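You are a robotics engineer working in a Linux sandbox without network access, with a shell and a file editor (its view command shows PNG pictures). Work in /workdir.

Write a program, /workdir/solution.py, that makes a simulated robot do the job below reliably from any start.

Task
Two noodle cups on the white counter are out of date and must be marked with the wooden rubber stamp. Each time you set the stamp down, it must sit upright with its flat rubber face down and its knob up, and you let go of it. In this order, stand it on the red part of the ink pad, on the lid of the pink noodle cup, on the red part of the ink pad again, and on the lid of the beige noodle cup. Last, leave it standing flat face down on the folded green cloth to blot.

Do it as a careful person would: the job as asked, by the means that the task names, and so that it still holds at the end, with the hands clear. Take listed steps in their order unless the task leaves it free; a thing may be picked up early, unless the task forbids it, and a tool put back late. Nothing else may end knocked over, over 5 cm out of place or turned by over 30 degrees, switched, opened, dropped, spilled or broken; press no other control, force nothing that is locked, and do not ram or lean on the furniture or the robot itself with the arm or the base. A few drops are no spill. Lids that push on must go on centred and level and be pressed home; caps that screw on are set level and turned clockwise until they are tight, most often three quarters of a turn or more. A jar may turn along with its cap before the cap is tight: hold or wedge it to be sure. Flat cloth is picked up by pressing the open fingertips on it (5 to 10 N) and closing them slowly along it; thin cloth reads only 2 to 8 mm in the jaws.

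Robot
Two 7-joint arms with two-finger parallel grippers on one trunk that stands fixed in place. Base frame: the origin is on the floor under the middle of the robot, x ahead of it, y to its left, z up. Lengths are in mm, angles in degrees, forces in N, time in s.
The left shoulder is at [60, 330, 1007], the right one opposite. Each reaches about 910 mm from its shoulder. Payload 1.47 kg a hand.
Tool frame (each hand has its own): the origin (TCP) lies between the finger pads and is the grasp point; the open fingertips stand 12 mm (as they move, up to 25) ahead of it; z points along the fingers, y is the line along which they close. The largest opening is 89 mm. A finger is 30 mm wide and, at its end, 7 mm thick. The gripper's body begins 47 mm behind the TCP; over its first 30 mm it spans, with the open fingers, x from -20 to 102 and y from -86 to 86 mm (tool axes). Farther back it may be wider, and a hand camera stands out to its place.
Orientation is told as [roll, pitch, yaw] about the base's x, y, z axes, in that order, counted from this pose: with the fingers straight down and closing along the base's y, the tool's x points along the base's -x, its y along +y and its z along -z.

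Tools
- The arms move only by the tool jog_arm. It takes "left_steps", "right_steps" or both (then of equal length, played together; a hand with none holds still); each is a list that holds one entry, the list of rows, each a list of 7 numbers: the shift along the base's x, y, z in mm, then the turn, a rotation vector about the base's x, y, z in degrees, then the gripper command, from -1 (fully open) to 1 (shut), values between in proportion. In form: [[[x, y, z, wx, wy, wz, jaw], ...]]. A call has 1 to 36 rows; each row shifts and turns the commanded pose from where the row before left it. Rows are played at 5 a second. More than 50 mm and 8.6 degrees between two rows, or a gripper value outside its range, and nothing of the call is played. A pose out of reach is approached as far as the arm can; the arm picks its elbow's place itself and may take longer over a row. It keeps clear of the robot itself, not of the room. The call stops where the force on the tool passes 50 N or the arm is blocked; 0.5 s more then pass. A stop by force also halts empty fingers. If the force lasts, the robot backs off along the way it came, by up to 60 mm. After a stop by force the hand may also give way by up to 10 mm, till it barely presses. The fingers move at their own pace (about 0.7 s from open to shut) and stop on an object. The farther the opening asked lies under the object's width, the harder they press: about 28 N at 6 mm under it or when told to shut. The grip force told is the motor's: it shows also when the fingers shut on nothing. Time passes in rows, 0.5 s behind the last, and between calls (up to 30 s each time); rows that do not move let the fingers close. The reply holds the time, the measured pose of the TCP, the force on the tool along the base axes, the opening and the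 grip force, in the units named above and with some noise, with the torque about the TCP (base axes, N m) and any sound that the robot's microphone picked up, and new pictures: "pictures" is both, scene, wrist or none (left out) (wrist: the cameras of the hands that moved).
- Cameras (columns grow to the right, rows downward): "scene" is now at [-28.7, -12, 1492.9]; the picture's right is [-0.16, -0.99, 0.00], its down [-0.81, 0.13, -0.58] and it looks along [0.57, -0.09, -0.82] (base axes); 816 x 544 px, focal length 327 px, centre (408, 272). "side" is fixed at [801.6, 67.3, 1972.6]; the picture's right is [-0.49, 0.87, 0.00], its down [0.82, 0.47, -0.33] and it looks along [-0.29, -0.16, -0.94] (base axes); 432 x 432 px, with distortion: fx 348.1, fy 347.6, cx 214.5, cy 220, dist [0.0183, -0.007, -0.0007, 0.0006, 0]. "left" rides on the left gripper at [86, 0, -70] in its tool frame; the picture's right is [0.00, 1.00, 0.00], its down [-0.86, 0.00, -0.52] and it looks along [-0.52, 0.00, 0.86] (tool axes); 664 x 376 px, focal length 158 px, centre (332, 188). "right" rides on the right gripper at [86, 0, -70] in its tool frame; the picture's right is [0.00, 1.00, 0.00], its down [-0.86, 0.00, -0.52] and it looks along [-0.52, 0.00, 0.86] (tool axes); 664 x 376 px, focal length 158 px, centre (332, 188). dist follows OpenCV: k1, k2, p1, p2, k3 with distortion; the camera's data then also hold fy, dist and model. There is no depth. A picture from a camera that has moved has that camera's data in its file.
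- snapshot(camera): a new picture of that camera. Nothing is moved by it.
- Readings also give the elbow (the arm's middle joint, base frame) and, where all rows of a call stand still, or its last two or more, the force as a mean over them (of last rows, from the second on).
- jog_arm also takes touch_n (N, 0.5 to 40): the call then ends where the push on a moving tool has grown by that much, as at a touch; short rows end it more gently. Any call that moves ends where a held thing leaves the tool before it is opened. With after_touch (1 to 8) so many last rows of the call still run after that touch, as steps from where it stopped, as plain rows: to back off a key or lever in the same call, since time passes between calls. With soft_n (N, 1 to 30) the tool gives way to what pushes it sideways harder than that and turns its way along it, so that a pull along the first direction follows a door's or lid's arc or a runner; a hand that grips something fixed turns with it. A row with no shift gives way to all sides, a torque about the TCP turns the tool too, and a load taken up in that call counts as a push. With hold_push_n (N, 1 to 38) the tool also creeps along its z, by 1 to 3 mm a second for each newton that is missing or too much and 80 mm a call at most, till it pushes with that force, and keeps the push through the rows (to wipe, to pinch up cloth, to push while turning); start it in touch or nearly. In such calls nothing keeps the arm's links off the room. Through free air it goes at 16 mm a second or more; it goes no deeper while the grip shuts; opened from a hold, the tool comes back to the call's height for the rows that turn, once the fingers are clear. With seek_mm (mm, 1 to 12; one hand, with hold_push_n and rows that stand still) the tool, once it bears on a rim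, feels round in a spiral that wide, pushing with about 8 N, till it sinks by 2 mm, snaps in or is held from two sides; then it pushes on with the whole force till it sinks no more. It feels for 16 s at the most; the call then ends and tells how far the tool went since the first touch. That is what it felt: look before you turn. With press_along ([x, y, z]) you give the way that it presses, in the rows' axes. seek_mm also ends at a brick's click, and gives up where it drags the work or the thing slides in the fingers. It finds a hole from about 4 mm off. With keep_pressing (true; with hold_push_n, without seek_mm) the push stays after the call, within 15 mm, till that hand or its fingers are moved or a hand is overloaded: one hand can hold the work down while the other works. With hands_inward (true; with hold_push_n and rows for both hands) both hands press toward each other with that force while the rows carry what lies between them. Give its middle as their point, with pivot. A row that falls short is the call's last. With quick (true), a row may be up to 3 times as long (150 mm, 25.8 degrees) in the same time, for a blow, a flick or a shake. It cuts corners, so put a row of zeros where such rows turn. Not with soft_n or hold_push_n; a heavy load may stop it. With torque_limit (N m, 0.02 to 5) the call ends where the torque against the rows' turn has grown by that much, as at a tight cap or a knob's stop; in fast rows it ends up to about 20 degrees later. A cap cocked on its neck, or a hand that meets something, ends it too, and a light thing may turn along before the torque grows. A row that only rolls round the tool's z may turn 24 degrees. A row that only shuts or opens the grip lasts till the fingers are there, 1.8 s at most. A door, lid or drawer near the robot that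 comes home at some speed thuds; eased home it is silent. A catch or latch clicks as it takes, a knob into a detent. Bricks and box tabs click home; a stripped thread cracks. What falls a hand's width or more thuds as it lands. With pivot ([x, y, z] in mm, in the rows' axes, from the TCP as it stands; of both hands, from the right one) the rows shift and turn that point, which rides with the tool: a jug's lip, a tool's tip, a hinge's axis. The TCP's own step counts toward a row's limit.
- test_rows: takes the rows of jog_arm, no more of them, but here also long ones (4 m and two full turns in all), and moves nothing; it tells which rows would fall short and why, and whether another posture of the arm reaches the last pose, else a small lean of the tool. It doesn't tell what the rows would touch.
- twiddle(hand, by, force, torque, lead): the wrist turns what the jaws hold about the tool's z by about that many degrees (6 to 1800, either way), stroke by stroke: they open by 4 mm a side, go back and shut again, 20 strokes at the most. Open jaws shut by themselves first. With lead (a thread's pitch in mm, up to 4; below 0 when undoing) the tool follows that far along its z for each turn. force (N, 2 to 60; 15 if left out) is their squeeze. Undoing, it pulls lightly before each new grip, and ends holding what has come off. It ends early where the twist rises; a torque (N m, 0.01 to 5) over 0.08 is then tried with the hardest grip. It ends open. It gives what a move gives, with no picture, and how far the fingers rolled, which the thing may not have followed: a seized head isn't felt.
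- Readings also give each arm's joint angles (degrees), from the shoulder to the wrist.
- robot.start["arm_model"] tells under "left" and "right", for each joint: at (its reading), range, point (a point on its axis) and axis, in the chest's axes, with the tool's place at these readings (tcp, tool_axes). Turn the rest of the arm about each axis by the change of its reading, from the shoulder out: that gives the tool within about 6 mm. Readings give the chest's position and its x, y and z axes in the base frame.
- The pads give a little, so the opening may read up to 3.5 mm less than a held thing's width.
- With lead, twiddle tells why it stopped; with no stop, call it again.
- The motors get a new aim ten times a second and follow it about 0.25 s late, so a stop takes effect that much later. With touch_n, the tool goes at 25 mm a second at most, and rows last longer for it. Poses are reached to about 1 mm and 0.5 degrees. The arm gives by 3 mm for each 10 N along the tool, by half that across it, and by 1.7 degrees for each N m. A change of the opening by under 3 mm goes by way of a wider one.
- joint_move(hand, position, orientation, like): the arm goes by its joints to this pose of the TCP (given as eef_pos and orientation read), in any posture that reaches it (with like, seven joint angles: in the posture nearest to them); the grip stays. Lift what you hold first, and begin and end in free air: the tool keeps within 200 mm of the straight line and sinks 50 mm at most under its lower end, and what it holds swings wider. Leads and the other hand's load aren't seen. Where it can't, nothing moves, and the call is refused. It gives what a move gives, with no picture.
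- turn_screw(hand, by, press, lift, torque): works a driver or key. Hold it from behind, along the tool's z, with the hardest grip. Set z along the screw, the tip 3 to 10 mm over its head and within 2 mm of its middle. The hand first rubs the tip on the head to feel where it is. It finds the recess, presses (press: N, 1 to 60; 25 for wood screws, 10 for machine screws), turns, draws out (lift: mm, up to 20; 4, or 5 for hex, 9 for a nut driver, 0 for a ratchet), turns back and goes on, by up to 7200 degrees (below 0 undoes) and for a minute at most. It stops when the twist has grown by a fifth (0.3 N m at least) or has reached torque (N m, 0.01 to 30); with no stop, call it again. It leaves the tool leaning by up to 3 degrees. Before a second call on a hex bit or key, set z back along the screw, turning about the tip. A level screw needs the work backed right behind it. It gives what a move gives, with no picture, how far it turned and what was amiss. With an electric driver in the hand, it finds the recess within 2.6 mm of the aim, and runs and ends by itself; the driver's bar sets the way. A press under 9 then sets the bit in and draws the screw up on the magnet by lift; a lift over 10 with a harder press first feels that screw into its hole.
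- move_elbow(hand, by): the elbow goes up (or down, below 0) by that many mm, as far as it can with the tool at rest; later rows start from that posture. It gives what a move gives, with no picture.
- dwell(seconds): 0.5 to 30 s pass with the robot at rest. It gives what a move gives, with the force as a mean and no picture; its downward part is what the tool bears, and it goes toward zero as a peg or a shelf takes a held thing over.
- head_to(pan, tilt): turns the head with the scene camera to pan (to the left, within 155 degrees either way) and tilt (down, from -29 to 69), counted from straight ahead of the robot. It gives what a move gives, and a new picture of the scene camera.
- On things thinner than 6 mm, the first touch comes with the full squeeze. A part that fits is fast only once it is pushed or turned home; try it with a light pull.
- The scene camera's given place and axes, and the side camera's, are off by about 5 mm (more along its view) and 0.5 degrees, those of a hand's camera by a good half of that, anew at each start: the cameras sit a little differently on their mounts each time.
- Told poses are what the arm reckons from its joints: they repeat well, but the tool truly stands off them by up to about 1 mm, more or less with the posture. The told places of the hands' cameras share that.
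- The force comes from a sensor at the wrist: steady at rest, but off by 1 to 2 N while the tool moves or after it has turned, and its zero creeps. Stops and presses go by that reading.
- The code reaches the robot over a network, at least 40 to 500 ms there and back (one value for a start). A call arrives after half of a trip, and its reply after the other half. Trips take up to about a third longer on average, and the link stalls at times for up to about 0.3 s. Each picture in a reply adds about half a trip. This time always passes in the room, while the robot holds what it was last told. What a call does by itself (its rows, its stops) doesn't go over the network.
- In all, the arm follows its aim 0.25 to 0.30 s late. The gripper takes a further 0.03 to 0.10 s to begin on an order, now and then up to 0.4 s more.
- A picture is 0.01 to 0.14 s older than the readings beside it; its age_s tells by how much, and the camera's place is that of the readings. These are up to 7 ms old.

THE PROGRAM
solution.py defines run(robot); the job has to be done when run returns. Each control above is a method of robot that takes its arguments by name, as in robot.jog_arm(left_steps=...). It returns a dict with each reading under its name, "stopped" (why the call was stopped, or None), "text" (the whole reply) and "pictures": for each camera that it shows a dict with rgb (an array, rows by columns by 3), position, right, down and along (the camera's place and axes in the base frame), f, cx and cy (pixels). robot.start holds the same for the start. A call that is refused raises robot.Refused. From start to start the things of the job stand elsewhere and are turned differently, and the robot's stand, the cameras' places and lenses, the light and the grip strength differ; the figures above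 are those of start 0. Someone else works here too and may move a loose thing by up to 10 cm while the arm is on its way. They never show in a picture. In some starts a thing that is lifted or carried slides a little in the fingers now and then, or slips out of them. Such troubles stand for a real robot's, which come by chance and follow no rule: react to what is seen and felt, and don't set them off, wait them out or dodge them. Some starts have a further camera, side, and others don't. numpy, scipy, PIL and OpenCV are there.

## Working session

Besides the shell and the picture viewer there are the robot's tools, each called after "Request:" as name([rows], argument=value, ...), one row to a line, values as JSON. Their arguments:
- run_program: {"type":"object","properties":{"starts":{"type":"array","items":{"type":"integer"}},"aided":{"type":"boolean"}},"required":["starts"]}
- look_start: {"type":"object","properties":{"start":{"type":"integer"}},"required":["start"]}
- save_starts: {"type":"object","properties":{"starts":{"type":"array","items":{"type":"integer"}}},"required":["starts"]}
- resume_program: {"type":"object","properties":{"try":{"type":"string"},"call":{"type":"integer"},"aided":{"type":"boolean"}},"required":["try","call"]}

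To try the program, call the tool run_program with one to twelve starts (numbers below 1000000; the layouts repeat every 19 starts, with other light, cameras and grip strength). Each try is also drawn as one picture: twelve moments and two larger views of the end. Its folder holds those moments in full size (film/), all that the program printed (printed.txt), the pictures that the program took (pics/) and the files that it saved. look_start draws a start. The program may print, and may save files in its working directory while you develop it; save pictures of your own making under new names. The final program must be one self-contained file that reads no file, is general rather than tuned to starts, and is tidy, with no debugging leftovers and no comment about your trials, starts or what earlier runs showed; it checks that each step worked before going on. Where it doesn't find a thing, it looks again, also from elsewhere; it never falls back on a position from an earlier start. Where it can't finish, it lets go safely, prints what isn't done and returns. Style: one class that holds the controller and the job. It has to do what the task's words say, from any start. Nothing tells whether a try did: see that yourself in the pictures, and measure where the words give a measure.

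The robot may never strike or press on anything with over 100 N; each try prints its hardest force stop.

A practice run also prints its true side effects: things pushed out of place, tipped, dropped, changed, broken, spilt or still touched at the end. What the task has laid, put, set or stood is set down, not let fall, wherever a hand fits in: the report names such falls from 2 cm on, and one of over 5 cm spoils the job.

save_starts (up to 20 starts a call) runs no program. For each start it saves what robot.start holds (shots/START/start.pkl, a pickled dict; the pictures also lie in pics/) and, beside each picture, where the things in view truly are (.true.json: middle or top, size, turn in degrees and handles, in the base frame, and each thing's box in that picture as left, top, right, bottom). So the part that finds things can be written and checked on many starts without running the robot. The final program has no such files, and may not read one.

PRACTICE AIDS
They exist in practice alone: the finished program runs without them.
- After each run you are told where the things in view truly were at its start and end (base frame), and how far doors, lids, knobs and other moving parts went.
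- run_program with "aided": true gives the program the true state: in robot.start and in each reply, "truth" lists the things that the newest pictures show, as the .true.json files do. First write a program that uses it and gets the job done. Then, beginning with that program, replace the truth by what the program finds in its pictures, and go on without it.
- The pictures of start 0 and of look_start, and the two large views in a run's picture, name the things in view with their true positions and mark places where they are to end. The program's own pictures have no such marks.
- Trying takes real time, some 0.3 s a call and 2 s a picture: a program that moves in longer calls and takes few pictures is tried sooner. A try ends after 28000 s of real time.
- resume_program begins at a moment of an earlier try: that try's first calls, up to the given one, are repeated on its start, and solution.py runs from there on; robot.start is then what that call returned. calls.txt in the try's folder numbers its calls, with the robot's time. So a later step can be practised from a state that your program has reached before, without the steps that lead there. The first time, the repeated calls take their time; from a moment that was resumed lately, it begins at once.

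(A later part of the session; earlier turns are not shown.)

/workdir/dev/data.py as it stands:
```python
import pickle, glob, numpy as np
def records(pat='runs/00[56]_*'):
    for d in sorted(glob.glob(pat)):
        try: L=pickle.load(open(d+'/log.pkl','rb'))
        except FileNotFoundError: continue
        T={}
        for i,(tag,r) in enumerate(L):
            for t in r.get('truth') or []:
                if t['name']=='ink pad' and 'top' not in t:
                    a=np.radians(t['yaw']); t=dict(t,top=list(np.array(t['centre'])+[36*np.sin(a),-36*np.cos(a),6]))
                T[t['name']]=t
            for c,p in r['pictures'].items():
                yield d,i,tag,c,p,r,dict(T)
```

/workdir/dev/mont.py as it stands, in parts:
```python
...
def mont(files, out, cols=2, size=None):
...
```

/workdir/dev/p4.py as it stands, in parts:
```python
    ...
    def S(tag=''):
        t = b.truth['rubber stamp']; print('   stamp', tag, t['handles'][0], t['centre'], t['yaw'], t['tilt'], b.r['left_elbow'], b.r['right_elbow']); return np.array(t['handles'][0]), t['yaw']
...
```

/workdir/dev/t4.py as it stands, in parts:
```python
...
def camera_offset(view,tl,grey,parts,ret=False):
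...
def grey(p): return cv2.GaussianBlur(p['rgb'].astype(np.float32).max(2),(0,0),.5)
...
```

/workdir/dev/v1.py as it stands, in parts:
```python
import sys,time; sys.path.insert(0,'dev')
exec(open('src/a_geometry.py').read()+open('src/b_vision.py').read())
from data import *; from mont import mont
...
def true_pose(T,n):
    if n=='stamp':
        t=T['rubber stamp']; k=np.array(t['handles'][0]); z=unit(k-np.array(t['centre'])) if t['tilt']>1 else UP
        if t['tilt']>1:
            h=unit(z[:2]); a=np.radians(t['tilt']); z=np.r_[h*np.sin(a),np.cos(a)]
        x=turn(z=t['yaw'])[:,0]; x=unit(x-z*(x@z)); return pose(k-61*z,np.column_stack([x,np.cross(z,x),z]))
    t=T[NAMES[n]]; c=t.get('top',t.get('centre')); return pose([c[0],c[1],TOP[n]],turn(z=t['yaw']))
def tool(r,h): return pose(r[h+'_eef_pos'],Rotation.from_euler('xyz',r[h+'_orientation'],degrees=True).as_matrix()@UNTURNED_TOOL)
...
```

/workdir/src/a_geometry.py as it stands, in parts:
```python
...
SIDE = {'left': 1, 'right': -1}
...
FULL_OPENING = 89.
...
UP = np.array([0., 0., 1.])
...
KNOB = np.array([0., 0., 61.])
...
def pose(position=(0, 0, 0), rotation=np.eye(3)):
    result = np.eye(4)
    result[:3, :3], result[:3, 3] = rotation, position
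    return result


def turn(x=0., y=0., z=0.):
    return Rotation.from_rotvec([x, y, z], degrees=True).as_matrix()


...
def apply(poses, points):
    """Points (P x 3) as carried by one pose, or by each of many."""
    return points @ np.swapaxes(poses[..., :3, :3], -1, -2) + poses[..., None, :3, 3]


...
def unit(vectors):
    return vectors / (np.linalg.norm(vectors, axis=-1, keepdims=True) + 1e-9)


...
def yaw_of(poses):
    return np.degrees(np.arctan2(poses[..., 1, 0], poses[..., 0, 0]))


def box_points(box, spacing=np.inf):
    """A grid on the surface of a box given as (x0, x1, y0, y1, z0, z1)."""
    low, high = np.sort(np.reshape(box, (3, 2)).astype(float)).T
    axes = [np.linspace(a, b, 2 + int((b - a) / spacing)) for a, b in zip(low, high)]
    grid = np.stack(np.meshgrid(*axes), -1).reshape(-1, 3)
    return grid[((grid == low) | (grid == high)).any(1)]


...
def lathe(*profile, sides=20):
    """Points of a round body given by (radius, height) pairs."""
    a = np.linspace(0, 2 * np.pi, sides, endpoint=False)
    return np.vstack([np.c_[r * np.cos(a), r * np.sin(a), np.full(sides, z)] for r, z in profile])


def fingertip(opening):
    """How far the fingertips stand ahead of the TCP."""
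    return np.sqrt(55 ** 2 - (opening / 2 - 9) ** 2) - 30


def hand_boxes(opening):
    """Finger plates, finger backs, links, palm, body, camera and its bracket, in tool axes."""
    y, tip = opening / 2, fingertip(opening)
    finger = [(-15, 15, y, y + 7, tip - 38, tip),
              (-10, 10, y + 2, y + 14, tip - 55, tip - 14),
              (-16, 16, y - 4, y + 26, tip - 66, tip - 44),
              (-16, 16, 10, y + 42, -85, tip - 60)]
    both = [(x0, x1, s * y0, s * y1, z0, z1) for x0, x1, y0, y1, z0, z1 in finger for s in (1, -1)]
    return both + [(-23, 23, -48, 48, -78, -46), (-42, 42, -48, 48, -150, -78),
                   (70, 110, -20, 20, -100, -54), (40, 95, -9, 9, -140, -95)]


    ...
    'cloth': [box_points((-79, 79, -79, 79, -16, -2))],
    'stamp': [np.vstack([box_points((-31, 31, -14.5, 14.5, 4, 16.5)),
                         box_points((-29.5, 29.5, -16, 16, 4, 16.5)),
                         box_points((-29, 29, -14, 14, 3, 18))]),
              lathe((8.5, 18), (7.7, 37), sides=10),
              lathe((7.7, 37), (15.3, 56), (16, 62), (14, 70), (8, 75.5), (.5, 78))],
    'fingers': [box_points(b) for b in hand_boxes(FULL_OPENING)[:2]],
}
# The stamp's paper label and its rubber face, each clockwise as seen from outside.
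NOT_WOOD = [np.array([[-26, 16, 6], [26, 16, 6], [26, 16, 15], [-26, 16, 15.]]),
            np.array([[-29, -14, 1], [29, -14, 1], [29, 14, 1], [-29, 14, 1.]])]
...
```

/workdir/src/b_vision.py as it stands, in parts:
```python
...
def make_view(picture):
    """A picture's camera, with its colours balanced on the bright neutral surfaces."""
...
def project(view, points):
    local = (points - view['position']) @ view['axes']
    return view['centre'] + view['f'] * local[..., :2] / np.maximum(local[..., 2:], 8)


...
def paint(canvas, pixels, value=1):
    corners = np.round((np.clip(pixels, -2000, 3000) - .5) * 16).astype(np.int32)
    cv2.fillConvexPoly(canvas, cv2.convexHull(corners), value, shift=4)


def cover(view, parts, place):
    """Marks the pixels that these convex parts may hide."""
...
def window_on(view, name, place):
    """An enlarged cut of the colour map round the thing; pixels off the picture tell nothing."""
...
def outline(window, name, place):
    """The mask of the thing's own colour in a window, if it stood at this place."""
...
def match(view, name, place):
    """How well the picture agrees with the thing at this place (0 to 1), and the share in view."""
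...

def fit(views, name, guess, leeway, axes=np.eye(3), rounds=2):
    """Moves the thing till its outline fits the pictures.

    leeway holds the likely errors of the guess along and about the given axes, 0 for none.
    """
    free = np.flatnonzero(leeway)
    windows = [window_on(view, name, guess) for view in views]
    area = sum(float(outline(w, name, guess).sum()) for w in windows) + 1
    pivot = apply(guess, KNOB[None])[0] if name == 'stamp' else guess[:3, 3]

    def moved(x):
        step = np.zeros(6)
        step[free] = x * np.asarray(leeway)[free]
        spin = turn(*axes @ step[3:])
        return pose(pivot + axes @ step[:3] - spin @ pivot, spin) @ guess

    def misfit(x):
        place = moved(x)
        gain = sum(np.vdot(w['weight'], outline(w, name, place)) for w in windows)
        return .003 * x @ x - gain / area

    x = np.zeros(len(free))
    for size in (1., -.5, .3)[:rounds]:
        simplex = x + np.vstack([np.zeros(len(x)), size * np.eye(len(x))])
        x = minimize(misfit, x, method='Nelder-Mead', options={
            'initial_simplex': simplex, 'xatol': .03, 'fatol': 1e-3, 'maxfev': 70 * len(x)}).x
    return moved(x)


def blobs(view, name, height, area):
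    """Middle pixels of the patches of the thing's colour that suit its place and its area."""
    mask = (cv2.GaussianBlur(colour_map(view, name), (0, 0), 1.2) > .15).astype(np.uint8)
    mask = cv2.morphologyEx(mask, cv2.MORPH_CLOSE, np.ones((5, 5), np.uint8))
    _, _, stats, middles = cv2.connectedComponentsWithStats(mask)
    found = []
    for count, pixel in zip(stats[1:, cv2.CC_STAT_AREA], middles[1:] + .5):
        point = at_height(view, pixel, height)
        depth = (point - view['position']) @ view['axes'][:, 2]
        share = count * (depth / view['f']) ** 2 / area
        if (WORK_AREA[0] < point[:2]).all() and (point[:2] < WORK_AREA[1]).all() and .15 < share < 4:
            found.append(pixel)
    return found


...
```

View /workdir/my/a.png

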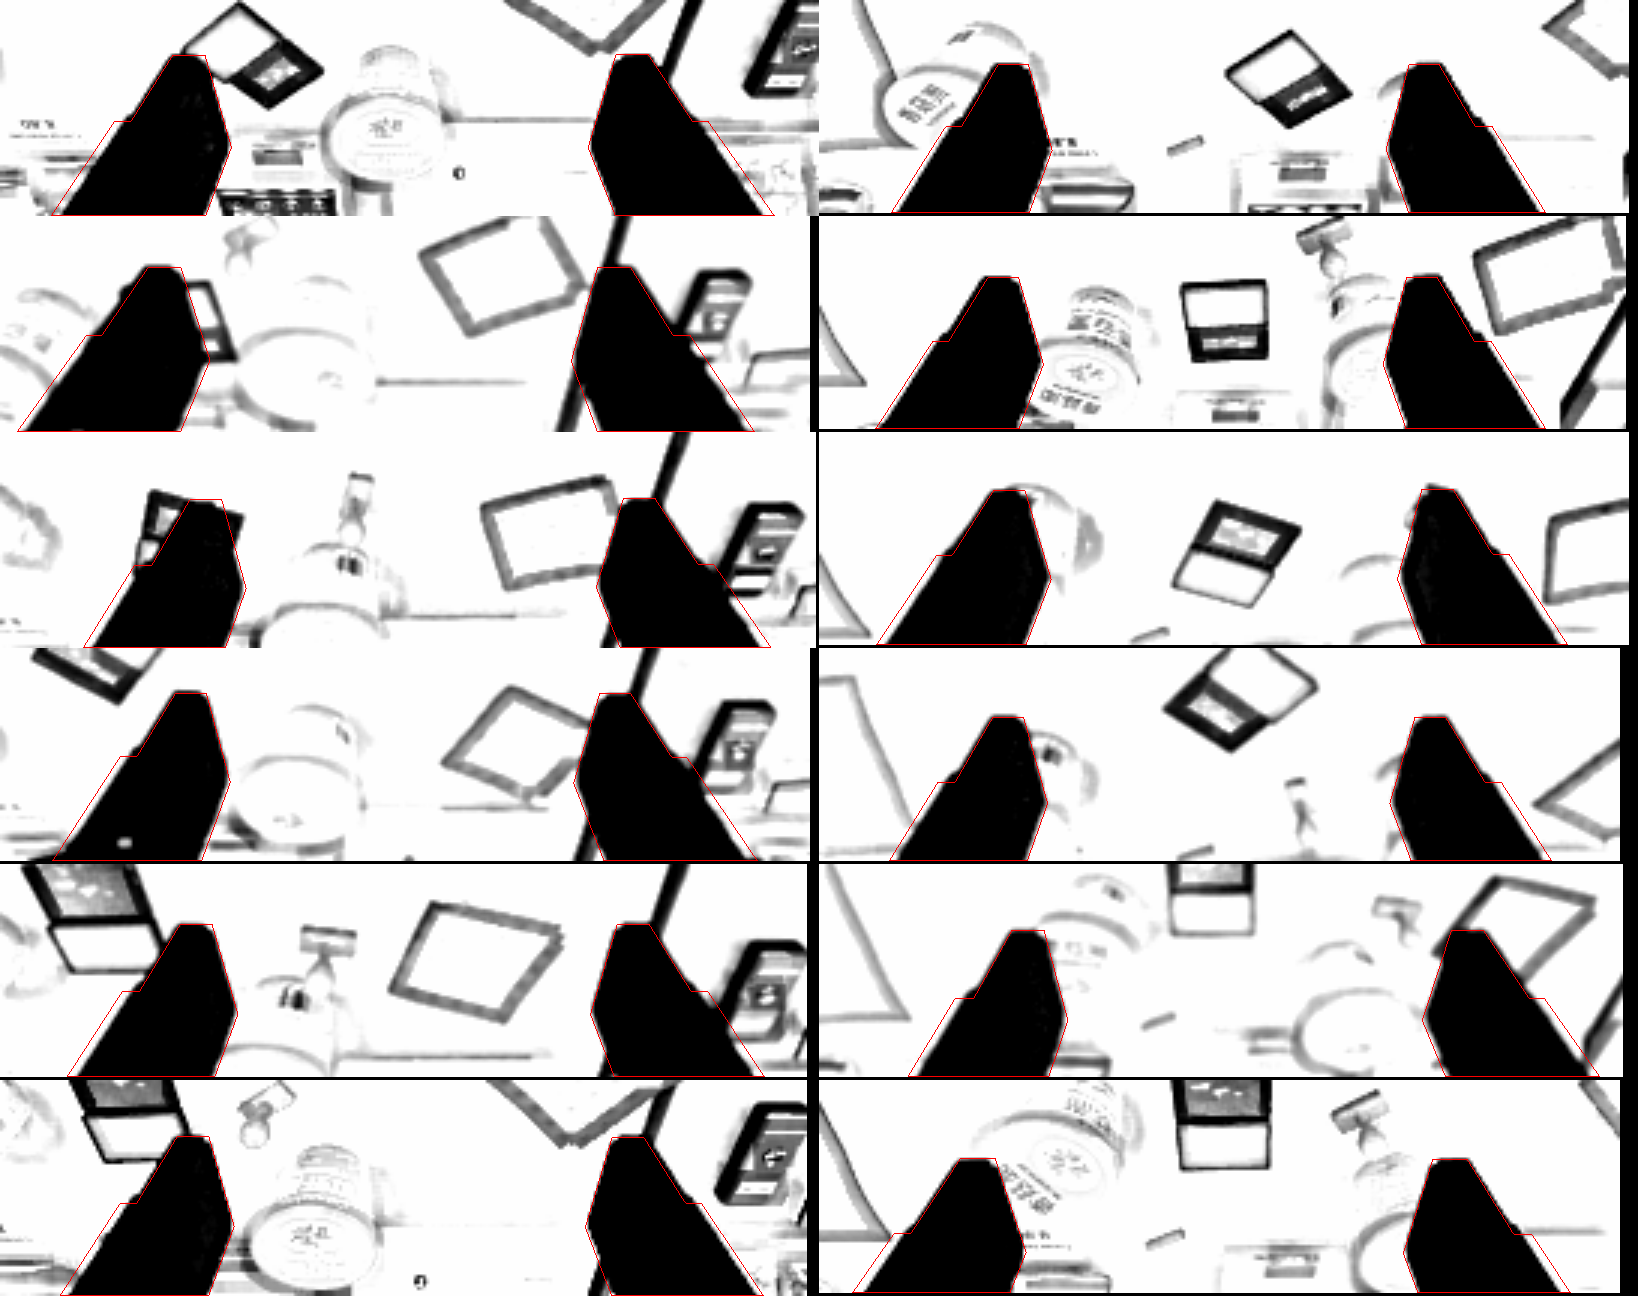

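```bash
cd /workdir && cat > dev/t5.py <<'EOF'
__name__='x'
exec(open('dev/t4.py').read())
from collections import defaultdict
runs=defaultdict(list)
for x in records():
    if x[3] in SIDE: runs[x[0],x[3]].append(x)
def fp(tipd,wd,th,taper,inner=0):
    y,tip=44.5+inner,fingertip(89)+tipd
    return [np.array([(a,s*b,c) for a in(-wd,wd) for b,c in((y,tip),(y+th,tip),(y,tip-38),(y+th+taper,tip-38))]) for s in(1,-1)]
out={}
for (d,h),R in runs.items():
    s=int(d.split('start')[1]); 
    if s>18: continue
    W=[]
    for _,i,tag,c,p,r,T in R:
        if tag in('pre','at','free','over') and T['rubber stamp']['tilt']<2:
            v=make_view(p); tl=tool(r,h); cover(v,[box_points(b) for b in hand_boxes(r[h+'_gripper_width'])[:9]],tl)
            for n in ('stamp','ink pad'):
                P=true_pose(T,n)
                if np.linalg.norm(P[:3,3]-v['position'])<330:
                    a,sh=match(v,n,P)
                    if a>.3 and sh>.7:
                        w=window_on(v,n,P); w['view']={k:v[k] for k in('position','axes','f','centre')}; W.append((w,n,P,tl,v['position'].copy(),v['axes'].copy(),outline(w,n,P).sum()))
    if len(W)<6: continue
    def cost(x):
        c=0
        for w,n,P,tl,p0,a0,A in W:
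            w['view']['position']=p0+tl[:3,:3]@x[:3]; w['view']['axes']=turn(*tl[:3,:3]@x[3:]/10)@a0
            c-=np.vdot(w['weight'],outline(w,n,P))/A
        return c/len(W)+2e-4*x[3:]@x[3:]
    x=np.zeros(6)
    for size in(3,-2,1):
        r=minimize(cost,x,method='Nelder-Mead',options={'initial_simplex':x+np.vstack([np.zeros(6),size*np.eye(6)]),'xatol':.05,'fatol':1e-4,'maxfev':400}); x=r.x
    st=pickle.load(open(f'shots/{s}/start.pkl','rb')); p=st['pictures'][h]
    y,c=camera_offset(make_view(p),tool(st,h),grey(p),fp(0,15,8,0))
    out[s,h]=x
    print(s,h,len(W),np.round(x[:3],1),np.round(x[3:]/10,2),round(r.fun,2),'fing',np.round(y,1),round(c,2),'diff',np.round(y-x[:3],1),flush=True)
pickle.dump(out,open('my/truecal.pkl','wb'))
EOF
time python3 dev/t5.py
```

```text
0 right 24 [ 2.6  1.5 -5. ] [0.03 0.02 0.07] -0.58 fing [ 3.   0.8 -1.3] -0.86 diff [ 0.4 -0.7  3.7]
10 right 25 [ 2.6 -2.2  1. ] [ 0.18  0.08 -0.11] -0.59 fing [ 1.  -1.1  3.9] -0.81 diff [-1.6  1.1  2.8]
10 left 6 [ 3.6 -2.7 -1.2] [ 0.48 -0.07 -0.13] -0.59 fing [ 0.2 -0.9  3.7] -0.85 diff [-3.4  1.8  4.9]
11 right 23 [ 0.3  1.9 -1.9] [ 0.04  0.07 -0.01] -0.56 fing [0.1 1.3 3.6] -0.85 diff [-0.1 -0.6  5.5]
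12 right 24 [-4.9 -3.3  1. ] [0.26 0.06 0.01] -0.63 fing [-3.1 -1.7  4.2] -0.98 diff [1.7 1.6 3.3]
4 right 24 [ 0.1 -2.9  2.5] [ 0.02 -0.01  0.04] -0.6 fing [-1.3 -5.1  4.3] -0.88 diff [-1.4 -2.2  1.8]
5 right 23 [0.5 2.3 7.1] [-0.03  0.17 -0.03] -0.65 fing [-3.3  1.2 11.1] -0.82 diff [-3.8 -1.2  3.9]
6 right 22 [ 8.4  1.9 -8.5] [-0.14  0.03 -0.1 ] -0.51 fing [ 5.7  2.  -3.1] -0.78 diff [-2.7  0.1  5.5]
7 right 24 [ 4.4  0.5 -5.7] [0.13 0.06 0.01] -0.56 fing [ 1.9  0.3 -2.3] -0.9 diff [-2.5 -0.2  3.3]
8 right 21 [-0.3 -1.2 -3.1] [0.04 0.08 0.01] -0.56 fing [-1.4  0.8  0.1] -1.0 diff [-1.1  2.   3.2]
9 right 25 [-0.5 -1.3 -6. ] [-0.02  0.08  0.1 ] -0.59 fing [-0.7 -4.3 -1.7] -1.0 diff [-0.2 -2.9  4.2]
1 right 24 [ 3.1  0.9 -3.9] [0.05 0.09 0.04] -0.57 fing [0.5 2.1 0.2] -0.92 diff [-2.6  1.2  4. ]
13 right 21 [-0.8 -2.4  5.9] [-0.04  0.13 -0.04] -0.64 fing [-1.7 -0.5  9.1] -0.79 diff [-0.9  2.   3.2]
14 right 23 [-0.9  4.8  1. ] [-0.05  0.1  -0.12] -0.6 fing [-2.5  2.   5.6] -0.91 diff [-1.6 -2.8  4.7]
15 right 10 [-1.6  3.7 -3.5] [-0.05  0.02 -0.03] -0.56 fing [-1.8  2.4 -0.6] -1.01 diff [-0.2 -1.3  2.9]
15 left 18 [ 6.   1.6 -7.7] [-0.11  0.06 -0.07] -0.5 fing [-1.1 -0.1 -0.7] -0.99 diff [-7.2 -1.7  7. ]
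16 right 22 [ 6.4  1.5 -0.5] [-0.01  0.07 -0.06] -0.56 fing [4.  3.2 4.2] -0.71 diff [-2.4  1.7  4.7]
17 right 19 [ 4.3 -2.2 -5. ] [0.09 0.05 0.13] -0.61 fing [ 3.9 -2.  -0.3] -0.79 diff [-0.5  0.2  4.7]
17 left 19 [-0.7  2.4 -4.6] [ 0.07 -0.    0.08] -0.62 fing [ 0.3  2.2 -1. ] -0.92 diff [ 1.  -0.2  3.5]
18 right 23 [ 3.1  0.9 -5.1] [-0.02  0.02 -0.01] -0.55 fing [ 2.1 -0.3  0.9] -0.83 diff [-1.  -1.2  6. ]
real	0m23.162s
user	0m21.656s
sys	0m1.719s
```

```bash
cd /workdir && cat > dev/t6.py <<'EOF'
__name__='x'
exec(open('dev/t4.py').read())
def fp(tipd,wd,th,taper,inner=0):
    y,tip=44.5+inner,fingertip(89)+tipd
    return [np.array([(a,s*b,c) for a in(-wd,wd) for b,c in((y,tip),(y+th,tip),(y,tip-38),(y+th+taper,tip-38))]) for s in(1,-1)]
D=[]
for s in range(19):
    st=pickle.load(open(f'shots/{s}/start.pkl','rb'))
    for h in SIDE:
        p=st['pictures'][h]; v=make_view(p); v={k:v[k] for k in('position','axes','f','centre')}; tl=tool(st,h); g=grey(p)
        dark=np.percentile(g[210:280,200:460],6)
        level=(dark+np.maximum(cv2.dilate(g,np.ones((9,9),np.uint8)),2.5*dark))/2
        w=cv2.resize(np.clip((level-g)/(.6*(level-dark)),-1,1).astype(np.float32)[195:272,180:484],None,fx=4,fy=4)
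        x,_=camera_offset(v,tl,g,fp(0,15,8,0)); D.append([v,tl,w,x])
def gain(v,tl,w,x,parts):
    m=np.zeros(w.shape,np.uint8)
    for p in parts: paint(m,(project(v,apply(tl,p-x))-[180,195])*4)
    return -np.vdot(w,m)/50000
q=np.array([0,15,8,0,0.])
for it in range(4):
    M=np.mean([d[3] for d in D],0); print('mean',np.round(M,2),'sd',np.round(np.std([d[3] for d in D],0),2))
    for d in D: d[3]=d[3]-M
    r=minimize(lambda q:np.mean([gain(*d,fp(*q)) for d in D]),q,method='Nelder-Mead',options={'initial_simplex':q+np.vstack([np.zeros(5),np.eye(5)]),'xatol':.05,'fatol':1e-4}); q=r.x; print(np.round(q,2),r.fun)
    for d in D:
        d[3]=minimize(lambda x:gain(*d[:3],x,fp(*q)),d[3],method='Nelder-Mead',options={'initial_simplex':d[3]+np.vstack([np.zeros(3),np.eye(3)]),'xatol':.05,'fatol':1e-4}).x
print(fingertip(89))
EOF
time python3 dev/t6.py
```

```text
mean [-0.13  0.    2.19] sd [2.5  1.94 3.12]
[-1.95 14.67  7.29  1.54  0.09] -1.0588032007217407
mean [0.01 0.01 0.05] sd [2.54 1.97 3.13]
[-1.99 14.64  7.28  1.53  0.1 ] -1.0595804452896118
mean [-0.    0.01 -0.02] sd [2.53 1.97 3.13]
[-1.97 14.64  7.28  1.53  0.09] -1.0597457885742188
mean [-0.01  0.    0.01] sd [2.53 1.97 3.14]
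[-1.97 14.64  7.27  1.54  0.1 ] -1.0597476959228516
12.008927622589937
real	0m8.522s
user	0m8.522s
sys	0m0.219s
```

```bash
cd /workdir && python3 - <<'EOF'
a=open('src/a_geometry.py').read()
a=a.replace("""    'fingers': [box_points(b) for b in hand_boxes(FULL_OPENING)[:2]],
}""","""}
OPEN_FINGERS = [np.array([(x, side * y, z) for x in (-14.7, 14.7) for y, z in
                          ((44.6, 10.3), (51.9, 10.3), (44.6, -28), (53.4, -28))]) for side in (1, -1)]""")
a=a.replace("""(70, 110, -20, 20, -100, -54), (40, 95, -9, 9, -140, -95)]""","""(70, 104, -17, 17, -92, -55), (40, 90, -9, 9, -130, -88)]""")
open('src/a_geometry.py','w').write(a)
b=open('src/b_vision.py').read()
b=b.replace('''def fit(views, name''','''def descend(cost, count, sizes):
    """Looks for the least cost near zero, with a fresh simplex of each given size."""
    x = np.zeros(count)
    for size in sizes:
        simplex = x + np.vstack([np.zeros(count), size * np.eye(count)])
        x = minimize(cost, x, method='Nelder-Mead', options={
            'initial_simplex': simplex, 'xatol': .03, 'fatol': 1e-3, 'maxfev': 70 * count}).x
    return x


def camera_offset(view, tool, brightness):
    """How far a hand camera sits off its told place (tool axes), by the dark open fingers."""
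    pixels = project(view, apply(tool, np.vstack(OPEN_FINGERS)))
    corner = np.maximum(pixels.min(0) - [25, 18], 0).astype(int)
    width, height = (np.ptp(pixels, axis=0) * [1, .65] + [50, 18]).astype(int)
    cut = brightness[corner[1]:corner[1] + height, corner[0]:corner[0] + width]
    dark = np.percentile(cut, 6) + 1
    level = (dark + np.maximum(cv2.dilate(cut, np.ones((9, 9), np.uint8)), 2.5 * dark)) / 2
    weight = np.clip((level - cut) / (.6 * (level - dark)), -1, 1).astype(np.float32)
    weight = cv2.resize(weight, None, fx=3, fy=3)

    def misfit(x):
        mask = np.zeros(weight.shape, np.uint8)
        for finger in OPEN_FINGERS:
            paint(mask, 3 * (project(view, apply(tool, finger - 3 * x)) - corner))
        return .001 * x @ x - np.vdot(weight, mask) / 25000

    return 3 * descend(misfit, 3, (1, -.5, .3))


def fit(views, name''')
b=b.replace('''    x = np.zeros(len(free))
    for size in (1., -.5, .3)[:rounds]:
        simplex = x + np.vstack([np.zeros(len(x)), size * np.eye(len(x))])
        x = minimize(misfit, x, method='Nelder-Mead', options={
            'initial_simplex': simplex, 'xatol': .03, 'fatol': 1e-3, 'maxfev': 70 * len(x)}).x
    return moved(x)
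''','''    return moved(descend(misfit, len(free), (1., -.5, .3)[:rounds]))
''')
open('src/b_vision.py','w').write(b)
EOF
cat >> dev/v1.py <<'EOF'
def bright(p): return cv2.GaussianBlur(p['rgb'].max(2).astype(np.float32),(0,0),.5)
from collections import defaultdict
def by_run(pat='runs/00[56]_*'):
    R=defaultdict(list)
    for x in records(pat): R[x[0]].append(x)
    return R
def offsets(d):
    s=int(d.split('start')[1])
    if s>18: return None
    st=pickle.load(open(f'shots/{s}/start.pkl','rb'))
    return {h:camera_offset(make_view(st['pictures'][h]),tool(st,h),bright(st['pictures'][h])) for h in SIDE}
def hview(p,r,h,off):
    v=make_view(p); tl=tool(r,h); v['position']=v['position']+tl[:3,:3]@off[h]
    cover(v,[box_points(b) for b in hand_boxes(r[h+'_gripper_width'])[:9]],tl); return v
def wrapd(a,m=180): return (a+m/2)%m-m/2
EOF
cat > dev/t7.py <<'EOF'
exec(open('dev/v1.py').read())
rng=np.random.default_rng(0)
E=defaultdict(list); bad=[]
for d,R in by_run().items():
    off=offsets(d)
    if not off: continue
    for _,i,tag,c,p,r,T in R:
        if c in SIDE and tag in('over','pre','at','free') and T['rubber stamp']['tilt']<2:
            v=hview(p,r,c,off); P=true_pose(T,'stamp')
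            G=pose(P[:3,3]+[*rng.normal(0,5,2),0],turn(z=rng.normal(0,8))@P[:3,:3])
            t=time.time(); F=fit([v],'stamp',G,(6,6,0,0,0,12)); t=time.time()-t
            a,sh=match(v,'stamp',F); tl=tool(r,c); hd=unit(np.r_[tl[:2,0]+tl[:2,2],0])
            e=F[:3,3]-P[:3,3]; row=[e@hd,e@np.cross(UP,hd),wrapd(yaw_of(F)-yaw_of(P)),a,sh,t]
            sup=int(round(P[2,3])); sup={True:'lid'}.get(sup>900,'pad' if 810<sup<817 else 'cloth' if sup>816 else 'counter')
            if sup=='lid': sup='pink' if P[1,3]>-150 else 'beige'
            E[tag,sup].append(row)
            if np.hypot(*row[:2])>4 or abs(row[2])>8 or a<.5: bad.append((d,i,tag,sup,np.round(row,1)))
np.set_printoptions(suppress=True,linewidth=150)
for k in sorted(E): print(k,len(E[k]),'mean',np.round(np.mean(E[k],0),2),'sd',np.round(np.std(E[k],0)[:4],2),'min a',round(min(x[3] for x in E[k]),2))
for b in bad[:40]: print(b)
EOF
time python3 dev/t7.py
```

```text
('at', 'beige') 17 mean [ 0.97 -0.1  -1.06  0.9   1.    0.02] sd [1.54 1.47 3.32 0.03] min a 0.86
('at', 'counter') 22 mean [ 1.24  0.16 -2.19  0.86  1.    0.02] sd [1.42 1.4  3.01 0.04] min a 0.79
('at', 'pad') 34 mean [ 1.5   0.12 -0.65  0.94  1.    0.02] sd [1.34 1.59 1.36 0.02] min a 0.88
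('at', 'pink') 17 mean [ 0.63  0.25 -0.65  0.91  1.    0.02] sd [1.57 1.67 3.5  0.02] min a 0.87
('free', 'beige') 17 mean [ 0.71  0.58 -0.2   0.89  1.    0.02] sd [1.48 1.69 2.56 0.04] min a 0.8
('free', 'cloth') 16 mean [ 0.43  0.18 -0.96  0.88  1.    0.02] sd [1.36 1.79 3.68 0.02] min a 0.83
('free', 'counter') 5 mean [ 1.49 -0.11 -0.81  0.85  1.    0.02] sd [0.95 1.23 3.53 0.02] min a 0.83
('free', 'pad') 34 mean [ 0.23  0.17 -0.37  0.98  1.    0.02] sd [1.5  1.59 1.07 0.01] min a 0.93
('free', 'pink') 17 mean [-0.05  0.44 -0.54  0.93  1.    0.02] sd [1.57 1.88 2.67 0.01] min a 0.9
('over', 'beige') 1 mean [-0.02 -1.64 -4.83  0.86  1.    0.02] sd [0. 0. 0. 0.] min a 0.86
('over', 'counter') 22 mean [ 0.08  0.1  -2.92  0.83  1.    0.02] sd [1.09 1.6  3.16 0.04] min a 0.75
('over', 'pad') 3 mean [ 1.35  0.06 -0.21  0.99  1.    0.02] sd [0.47 0.94 0.13 0.  ] min a 0.99
('pre', 'beige') 17 mean [ 0.23  0.07 -0.79  0.87  1.    0.02] sd [1.47 1.72 2.28 0.03] min a 0.8
('pre', 'counter') 22 mean [ 0.46  0.02 -2.41  0.87  1.    0.02] sd [1.29 1.62 2.97 0.04] min a 0.79
('pre', 'pad') 34 mean [ 0.27  0.17 -0.45  0.98  1.    0.02] sd [1.23 1.56 1.02 0.01] min a 0.95
('pre', 'pink') 17 mean [-0.17  0.48 -0.56  0.93  1.    0.02] sd [1.55 1.99 2.92 0.02] min a 0.89
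('runs/005_start11', 28, 'at', 'pad', array([ 4.1,  0.7, -0.9,  0.9,  1. ,  0. ]))
('runs/005_start11', 36, 'at', 'beige', array([ 4.1,  0.4, -1.4,  0.9,  1. ,  0. ]))
('runs/005_start11', 43, 'over', 'counter', array([ 1.5,  1.1, -8.6,  0.7,  1. ,  0. ]))
('runs/005_start12', 18, 'free', 'pink', array([ 2.3, -3.8,  2.6,  0.9,  1. ,  0. ]))
('runs/005_start12', 19, 'pre', 'pink', array([ 2.2, -3.9,  2.4,  0.9,  1. ,  0. ]))
('runs/005_start12', 20, 'at', 'pink', array([ 3.2, -2.7,  0.4,  0.9,  1. ,  0. ]))
('runs/005_start12', 28, 'at', 'pad', array([ 3.9, -1.4, -1.4,  1. ,  1. ,  0. ]))
('runs/005_start4', 2, 'over', 'counter', array([-1.4,  1.1, -8.7,  0.8,  1. ,  0. ]))
('runs/005_start4', 3, 'pre', 'counter', array([-1.5,  1.9, -8.1,  0.8,  1. ,  0. ]))
('runs/005_start4', 35, 'pre', 'beige', array([-1.7,  4. , -3.7,  0.9,  1. ,  0. ]))
('runs/005_start8', 37, 'at', 'beige', array([ 1. , -1.6, -9.7,  0.9,  1. ,  0. ]))
('runs/005_start9', 19, 'pre', 'pink', array([ 1.7,  4. , -0.3,  0.9,  1. ,  0. ]))
('runs/006_start14', 34, 'free', 'beige', array([-0.8,  4.3, -1.8,  0.9,  1. ,  0. ]))
('runs/006_start15', 52, 'free', 'cloth', array([-0.1,  2.5, -8.5,  0.8,  1. ,  0. ]))
real	0m10.828s
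user	0m10.229s
sys	0m0.930s
```

```bash
cd /workdir && cat > dev/t8.py <<'EOF'
exec(open('dev/v1.py').read())
def show(p,v,name,P):
    w=window_on(v,name,P); s=w['scale']; sh=(.5-w['corner'])*s-.5
    im=cv2.warpAffine(np.ascontiguousarray(p['rgb'][...,::-1]),np.array([[s,0,sh[0]],[0,s,sh[1]]]),(200,200),flags=cv2.INTER_CUBIC)
    m=cv2.cvtColor(((w['weight']+1)*127).astype(np.uint8),cv2.COLOR_GRAY2BGR)
    cs,_=cv2.findContours(outline(w,name,P),cv2.RETR_LIST,1); cv2.drawContours(m,cs,-1,(0,0,255),1)
    return np.vstack([im,m])
if __name__=='__main__':
  ims=[]
  for d,R in list(by_run().items()):
    off=offsets(d)
    if not off: continue
    for _,i,tag,c,p,r,T in R:
        if c in SIDE and tag in('at',) and T['rubber stamp']['tilt']<2:
            v=hview(p,r,c,off); P=true_pose(T,'stamp')
            F=[fit([v],'stamp',P@pose(rotation=turn(z=a)),(6,6,0,0,0,12)) for a in(0,180)]
            print(d,T['rubber stamp']['yaw'],[round(match(v,'stamp',f)[0],2) for f in F],[round(wrapd(yaw_of(f)-yaw_of(P)),1) for f in F],np.round((v['position']-P[:3,3])@P[:3,:3]))
            ims.append(show(p,v,'stamp',F[0])); break
  mont(ims[:16],'my/a.png',8)
EOF
time python3 dev/t8.py
```

```text
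runs/005_start0 -78.0 [np.float32(0.91), np.float32(0.89)] [np.float64(2.0), np.float64(2.0)] [  6.  51. 164.]
runs/005_start10 -143.0 [np.float32(0.83), np.float32(0.83)] [np.float64(-2.7), np.float64(-2.9)] [-26.  17. 167.]
runs/005_start11 45.0 [np.float32(0.86), np.float32(0.86)] [np.float64(-2.2), np.float64(-2.2)] [ 51.  -9. 159.]
runs/005_start12 -26.0 [np.float32(0.94), np.float32(0.91)] [np.float64(-2.9), np.float64(-6.6)] [ -8.  46. 157.]
runs/005_start4 80.0 [np.float32(0.83), np.float32(0.88)] [np.float64(-7.4), np.float64(-0.7)] [ 34. -55. 150.]
runs/005_start5 124.0 [np.float32(0.87), np.float32(0.9)] [np.float64(-4.9), np.float64(-3.3)] [  9. -48. 152.]
runs/005_start6 132.0 [np.float32(0.88), np.float32(0.92)] [np.float64(0.2), np.float64(-0.8)] [ -3. -52. 168.]
runs/005_start7 -109.0 [np.float32(0.85), np.float32(0.82)] [np.float64(-4.8), np.float64(-6.5)] [-15.  46. 166.]
runs/005_start8 38.0 [np.float32(0.9), np.float32(0.9)] [np.float64(-6.4), np.float64(-2.0)] [ 41. -20. 162.]
runs/005_start9 -138.0 [np.float32(0.85), np.float32(0.83)] [np.float64(-4.0), np.float64(-5.3)] [-39.  27. 163.]
runs/006_start1 119.0 [np.float32(0.85), np.float32(0.89)] [np.float64(-0.2), np.float64(0.2)] [ -3. -48. 163.]
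runs/006_start13 -49.0 [np.float32(0.93), np.float32(0.89)] [np.float64(-1.6), np.float64(-3.5)] [ -4.  49. 154.]
runs/006_start14 84.0 [np.float32(0.89), np.float32(0.9)] [np.float64(-5.4), np.float64(-4.2)] [ 43. -24. 157.]
runs/006_start15 23.0 [np.float32(0.83), np.float32(0.83)] [np.float64(-6.7), np.float64(-2.1)] [ 29. -22. 162.]
runs/006_start16 60.0 [np.float32(0.89), np.float32(0.89)] [np.float64(-1.1), np.float64(-1.1)] [ 52. -10. 160.]
runs/006_start17 174.0 [np.float32(0.84), np.float32(0.84)] [np.float64(0.7), np.float64(0.7)] [-53.  -5. 165.]
runs/006_start18 -133.0 [np.float32(0.87), np.float32(0.87)] [np.float64(-2.6), np.float64(-2.6)] [-51.   7. 162.]
real	0m3.943s
user	0m3.509s
sys	0m0.652s
```

View /workdir/my/a.png

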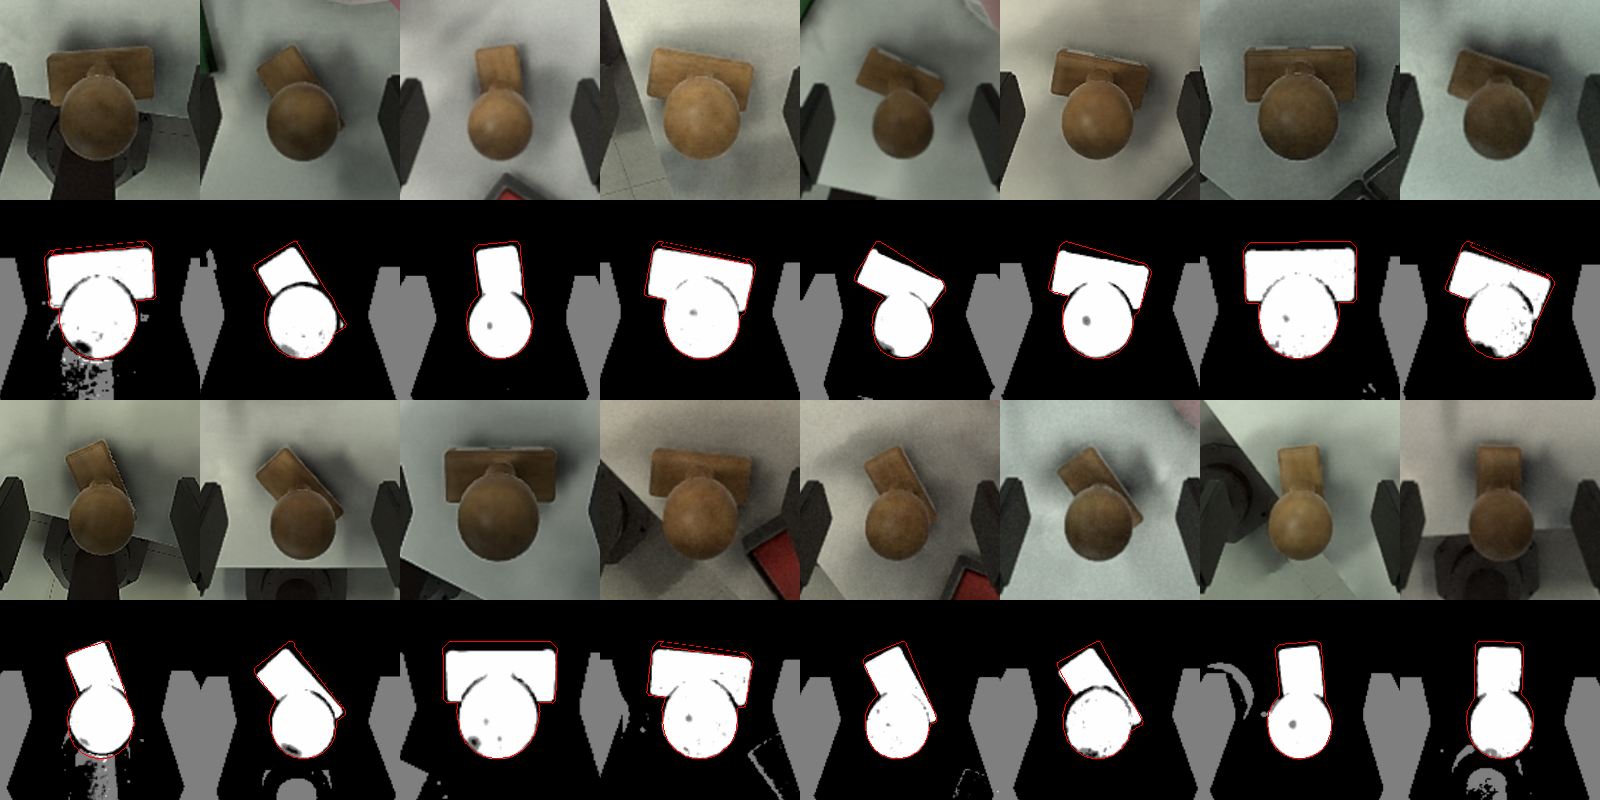

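```bash
cd /workdir && python3 - <<'EOF'
a=open('src/a_geometry.py').read()
old=a[a.index("    'stamp': [np.vstack"):a.index("              lathe((8.5, 18)")]
a=a.replace(old,"""    'stamp': [np.vstack([box_points((-30.5, 30.5, -14, 14, 14, 17.5)),
                         box_points((-29, 29, -15.5, 15.5, 14, 17.5)),
                         box_points((-29, 29, -14, 14, 3, 18))]),
""")
a=a.replace("(15.3, 56), (16, 62), (14, 70), (8, 75.5), (.5, 78)","(15, 56), (15.7, 62), (13.7, 70), (8, 75.5), (.5, 77.5)")
a=a.replace("[[-26, 16, 6], [26, 16, 6], [26, 16, 15], [-26, 16, 15.]]","[[-25, 15, 6], [25, 15, 6], [25, 15, 15], [-25, 15, 15.]]")
open('src/a_geometry.py','w').write(a)
b=open('src/b_vision.py').read()
b=b.replace('''def blobs(''','''def fit_stamp(views, guess, leeway, axes=np.eye(3)):
    """The stamp fitted with its label to either side, as (agreement, pose)."""
    places = [fit(views, 'stamp', guess @ pose(rotation=turn(z=half)), leeway, axes) for half in (0, 180)]
    return max(((np.mean([match(view, 'stamp', place)[0] for view in views]), place)
                for place in places), key=lambda pair: pair[0])


def blobs(''')
open('src/b_vision.py','w').write(b)
s=open('dev/t7.py').read().replace("F=fit([v],'stamp',G,(6,6,0,0,0,12))","F=fit_stamp([v],G,(6,6,0,0,0,12))[1]")
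open('dev/t7.py','w').write(s)
EOF
python3 dev/t7.py | cut -c1-140
cat > dev/t9.py <<'EOF'
exec(open('dev/v1.py').read())
rng=np.random.default_rng(0)
E=defaultdict(list); bad=[]
for d,R in by_run().items():
    off=offsets(d)
    if not off: continue
    for _,i,tag,c,p,r,T in R:
        if c in SIDE and tag in('lift','look','low') and r[c+'_gripper_width']>20:
            v=hview(p,r,c,off); P=true_pose(T,'stamp'); tl=tool(r,c)
            # guess: perturbed about the knob
            k=apply(P,KNOB[None])[0]; S=turn(*rng.normal(0,5,3)); G=pose(k-S@k+tl[:3,:3]@(rng.normal(0,2,3)*[1,0,1]),S)@P
            t=time.time(); a,F=fit_stamp([v],G,(2.5,1.5,2.5,8,8,8),tl[:3,:3]); t=time.time()-t
            hd=unit(np.r_[tl[:2,0]+tl[:2,2],0]); sd=np.cross(UP,hd)
            e=F[:3,3]-P[:3,3]; dz=np.degrees(F[:3,2]-P[:3,2]); row=[e@hd,e@sd,e[2],dz@hd,dz@sd,wrapd(yaw_of(F)-yaw_of(P)),a,t]
            E[tag].append(row)
            if np.hypot(*row[3:5])>5 or a<.6: bad.append((d,i,tag,T['rubber stamp']['tilt'],np.round(row,1)))
np.set_printoptions(suppress=True,linewidth=150)
for k in sorted(E): print(k,len(E[k]),'mean',np.round(np.mean(E[k],0),2),'sd',np.round(np.std(E[k],0)[:7],2),'min a',round(min(x[6] for x in E[k]),2))
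for b in bad[:40]: print(b)
EOF
python3 dev/t9.py
```

```text
('at', 'beige') 17 mean [ 0.79 -0.07 -0.58  0.91  1.    0.03] sd [1.52 1.39 1.68 0.02] min a 0.86
('at', 'counter') 22 mean [ 1.28  0.04 -0.96  0.91  1.    0.03] sd [1.14 1.54 1.78 0.03] min a 0.86
('at', 'pad') 34 mean [ 1.49  0.07 -0.45  0.98  1.    0.03] sd [1.33 1.55 0.95 0.01] min a 0.95
('at', 'pink') 17 mean [ 0.64  0.09 -0.19  0.95  1.    0.03] sd [1.45 1.8  1.5  0.01] min a 0.94
('free', 'beige') 17 mean [ 0.86  0.42 -0.27  0.89  1.    0.04] sd [1.35 1.62 1.64 0.04] min a 0.81
('free', 'cloth') 16 mean [ 0.37  0.15 -0.43  0.92  1.    0.03] sd [1.42 1.94 2.   0.02] min a 0.9
('free', 'counter') 5 mean [ 1.35 -0.24 -0.13  0.89  1.    0.04] sd [0.75 1.37 2.39 0.02] min a 0.87
('free', 'pad') 34 mean [ 0.43  0.05 -0.49  0.99  1.    0.03] sd [1.45 1.55 0.91 0.  ] min a 0.98
('free', 'pink') 17 mean [ 0.16  0.29 -0.25  0.95  1.    0.03] sd [1.45 1.83 1.79 0.01] min a 0.94
('over', 'beige') 1 mean [ 0.46 -1.12  0.17  0.89  1.    0.03] sd [0. 0. 0. 0.] min a 0.89
('over', 'counter') 22 mean [ 0.38 -0.   -1.34  0.88  1.    0.04] sd [1.15 1.7  2.34 0.04] min a 0.82
('over', 'pad') 3 mean [ 1.75  0.13 -0.28  1.    1.    0.03] sd [0.47 0.79 0.44 0.  ] min a 0.99
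('pre', 'beige') 17 mean [ 0.2   0.06 -0.34  0.87  1.    0.03] sd [1.5  1.6  1.65 0.03] min a 0.8
('pre', 'counter') 22 mean [ 0.61 -0.06 -1.52  0.92  1.    0.03] sd [1.13 1.51 1.81 0.03] min a 0.85
('pre', 'pad') 34 mean [ 0.47  0.12 -0.45  0.99  1.    0.03] sd [1.23 1.56 0.74 0.  ] min a 0.98
('pre', 'pink') 17 mean [ 0.13  0.36 -0.15  0.95  1.    0.03] sd [1.42 1.91 1.94 0.01] min a 0.93
('runs/005_start11', 28, 'at', 'pad', array([ 4.2,  0.6, -0.9,  1. ,  1. ,  0. ]))
('runs/005_start12', 18, 'free', 'pink', array([ 2.2, -3.7,  1.6,  1. ,  1. ,  0. ]))
('runs/005_start12', 19, 'pre', 'pink', array([ 2.2, -3.4,  1.6,  1. ,  1. ,  0. ]))
('runs/005_start12', 20, 'at', 'pink', array([ 2.8, -2.8,  0.3,  1. ,  1. ,  0. ]))
('runs/005_start9', 19, 'pre', 'pink', array([2.1, 3.6, 1.2, 1. , 1. , 0. ]))
lift 90 mean [-0.81  0.45 -0.56  1.91 -0.37 -0.52  0.96  0.1 ] sd [3.23 3.2  1.77 2.78 2.4  2.76 0.02] min a 0.89
look 89 mean [-1.14  0.34 -0.68  2.27 -0.33  0.15  0.97  0.11] sd [1.9  3.07 1.52 1.43 2.29 2.39 0.02] min a 0.9
low 89 mean [-0.11  0.16 -0.93  1.12 -0.11  0.34  0.96  0.1 ] sd [2.97 3.02 1.92 2.44 2.22 2.83 0.03] min a 0.88
('runs/005_start0', 39, 'look', 0, array([-3.3,  4.3, -0. ,  3.4, -4.8, -0.9,  1. ,  0.1]))
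('runs/005_start10', 6, 'lift', 0, array([-4.7, -1.2, -1.6,  6.5,  1.5,  1.1,  1. ,  0.1]))
('runs/005_start10', 14, 'lift', 0, array([-3.9, -9.4, -1.7,  3.2,  7.5,  1.4,  1. ,  0.1]))
('runs/005_start10', 22, 'lift', 1, array([-4.4, -7.3, -0.5,  3. ,  6.2,  2.6,  1. ,  0.1]))
('runs/005_start10', 24, 'low', 1, array([-4.5, -7.1, -0.3,  3.8,  6.3,  1.1,  1. ,  0.1]))
('runs/005_start10', 49, 'low', 0, array([-1.9,  0.7,  2.5,  4.8, -2.6,  0.1,  1. ,  0.1]))
('runs/005_start11', 32, 'low', 1, array([13.5,  0.8,  1. , -9.7,  0.1, -5.6,  0.9,  0.1]))
('runs/005_start11', 38, 'lift', 0, array([ 14.3,  -2.1,  -2. , -11.4,   1.6,  -5.6,   0.9,   0.1]))
('runs/005_start4', 6, 'lift', 0, array([-6.9,  3.4,  1.8,  7.5, -1.9,  0.9,  1. ,  0.1]))
('runs/005_start4', 31, 'look', 0, array([-4.1,  2.2,  3. ,  6.2, -0.5,  0.3,  1. ,  0.1]))
('runs/005_start5', 16, 'low', 2, array([-4.7,  2.9,  1.9,  5.4, -1.6, -1.1,  1. ,  0.1]))
('runs/005_start5', 31, 'look', 1, array([-4.2,  1.8,  0.7,  4.9, -1.2,  0.1,  1. ,  0.1]))
('runs/005_start5', 38, 'lift', 0, array([ 0.4,  7.5, -1.5, -1.4, -6.2, -0.4,  0.9,  0.1]))
('runs/005_start7', 6, 'lift', 0, array([-3.8, -0.5, -0.4,  5.5,  0.3, -0.7,  1. ,  0.1]))
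('runs/005_start7', 14, 'lift', 0, array([-4.5,  3. ,  0.1,  4.2, -3.4,  1.2,  1. ,  0.1]))
('runs/005_start7', 15, 'look', 1, array([-1.9, -6.2,  1.2,  2.5,  5.3, -3.1,  1. ,  0.1]))
('runs/005_start7', 38, 'lift', 0, array([ 0.2, -7.7,  2.4, -0. ,  5.7, -4.7,  0.9,  0.1]))
('runs/005_start7', 40, 'low', 0, array([-2.8,  5.6, -2.8,  2.1, -5. , -0.8,  1. ,  0.1]))
('runs/006_start1', 39, 'look', 1, array([-3.3, -6. , -1.4,  2. ,  5.2,  3.1,  1. ,  0.2]))
('runs/006_start13', 16, 'low', 0, array([-3.5, -6. , -5.2,  1.5,  5.6,  1.4,  0.9,  0.1]))
('runs/006_start14', 7, 'look', 0, array([-1.9,  4.8, -0.2,  4.1, -2.9,  0.5,  0.9,  0.1]))
('runs/006_start14', 8, 'low', 2, array([-1.3,  6.1, -0.5,  3.1, -4.4,  0.3,  0.9,  0.1]))
('runs/006_start14', 31, 'look', 0, array([-0.1,  6.7, -2.9,  1.3, -5.9, -4.5,  0.9,  0.1]))
('runs/006_start14', 38, 'lift', 1, array([-0.7,  6.9,  2.2,  0.2, -5. ,  0.2,  0.9,  0.1]))
('runs/006_start15', 6, 'lift', 0, array([-5.8,  3.2,  1.6,  6.6, -2.1,  0.6,  0.9,  0.1]))
('runs/006_start15', 15, 'look', 0, array([-4.6,  4.3,  0.7,  5.6, -3.4, -4.3,  1. ,  0.1]))
('runs/006_start15', 16, 'low', 0, array([-4.2,  4.3, -0.1,  5. , -3.7, -1.9,  0.9,  0.1]))
('runs/006_start15', 23, 'look', 1, array([-4.9,  4. ,  0. ,  4.7, -1.9, -2.1,  0.9,  0.1]))
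('runs/006_start15', 40, 'look', 0, array([-1.3, -5.2,  1.3,  2.6,  5.9,  7.8,  0.9,  0.1]))
('runs/006_start15', 48, 'lift', 0, array([-5.3,  3.5, -0.9,  5.5, -3.6,  0.4,  1. ,  0.1]))
('runs/006_start15', 49, 'look', 1, array([-5.2,  4.3, -1. ,  5.4, -3.7, -0.4,  1. ,  0.1]))
('runs/006_start16', 39, 'look', 4, array([-0.3, -9.7,  1. ,  0.6,  8.5,  6.3,  0.9,  0.1]))
('runs/006_start16', 40, 'low', 5, array([-1.1, -7.4, -1.6,  1.5,  6.2,  3.2,  1. ,  0.1]))
('runs/006_start17', 6, 'lift', 0, array([ 0.3,  5. ,  1.6,  3.7, -5.7, -5.7,  0.9,  0.1]))
('runs/006_start18', 6, 'lift', 0, array([ -0.8,   8.3,  -0.8,   2.6,  -7.5, -14.3,   0.9,   0.1]))
('runs/006_start18', 23, 'look', 0, array([ 1.1,  6. ,  1.3,  2.2, -4.5, -3.1,  1. ,  0.1]))
('runs/006_start18', 32, 'low', 4, array([10. ,  1.1,  0.2, -6.1, -0.6,  2.8,  0.9,  0.1]))
('runs/006_start18', 38, 'lift', 0, array([ 17.5,   3.9,  -0.5, -14.1,  -2.1,  -2.8,   0.9,   0.1]))
('runs/006_start18', 47, 'lift', 0, array([-2.4,  0.9, -0.1,  5.4,  0.1,  0.1,  1. ,  0.1]))
```

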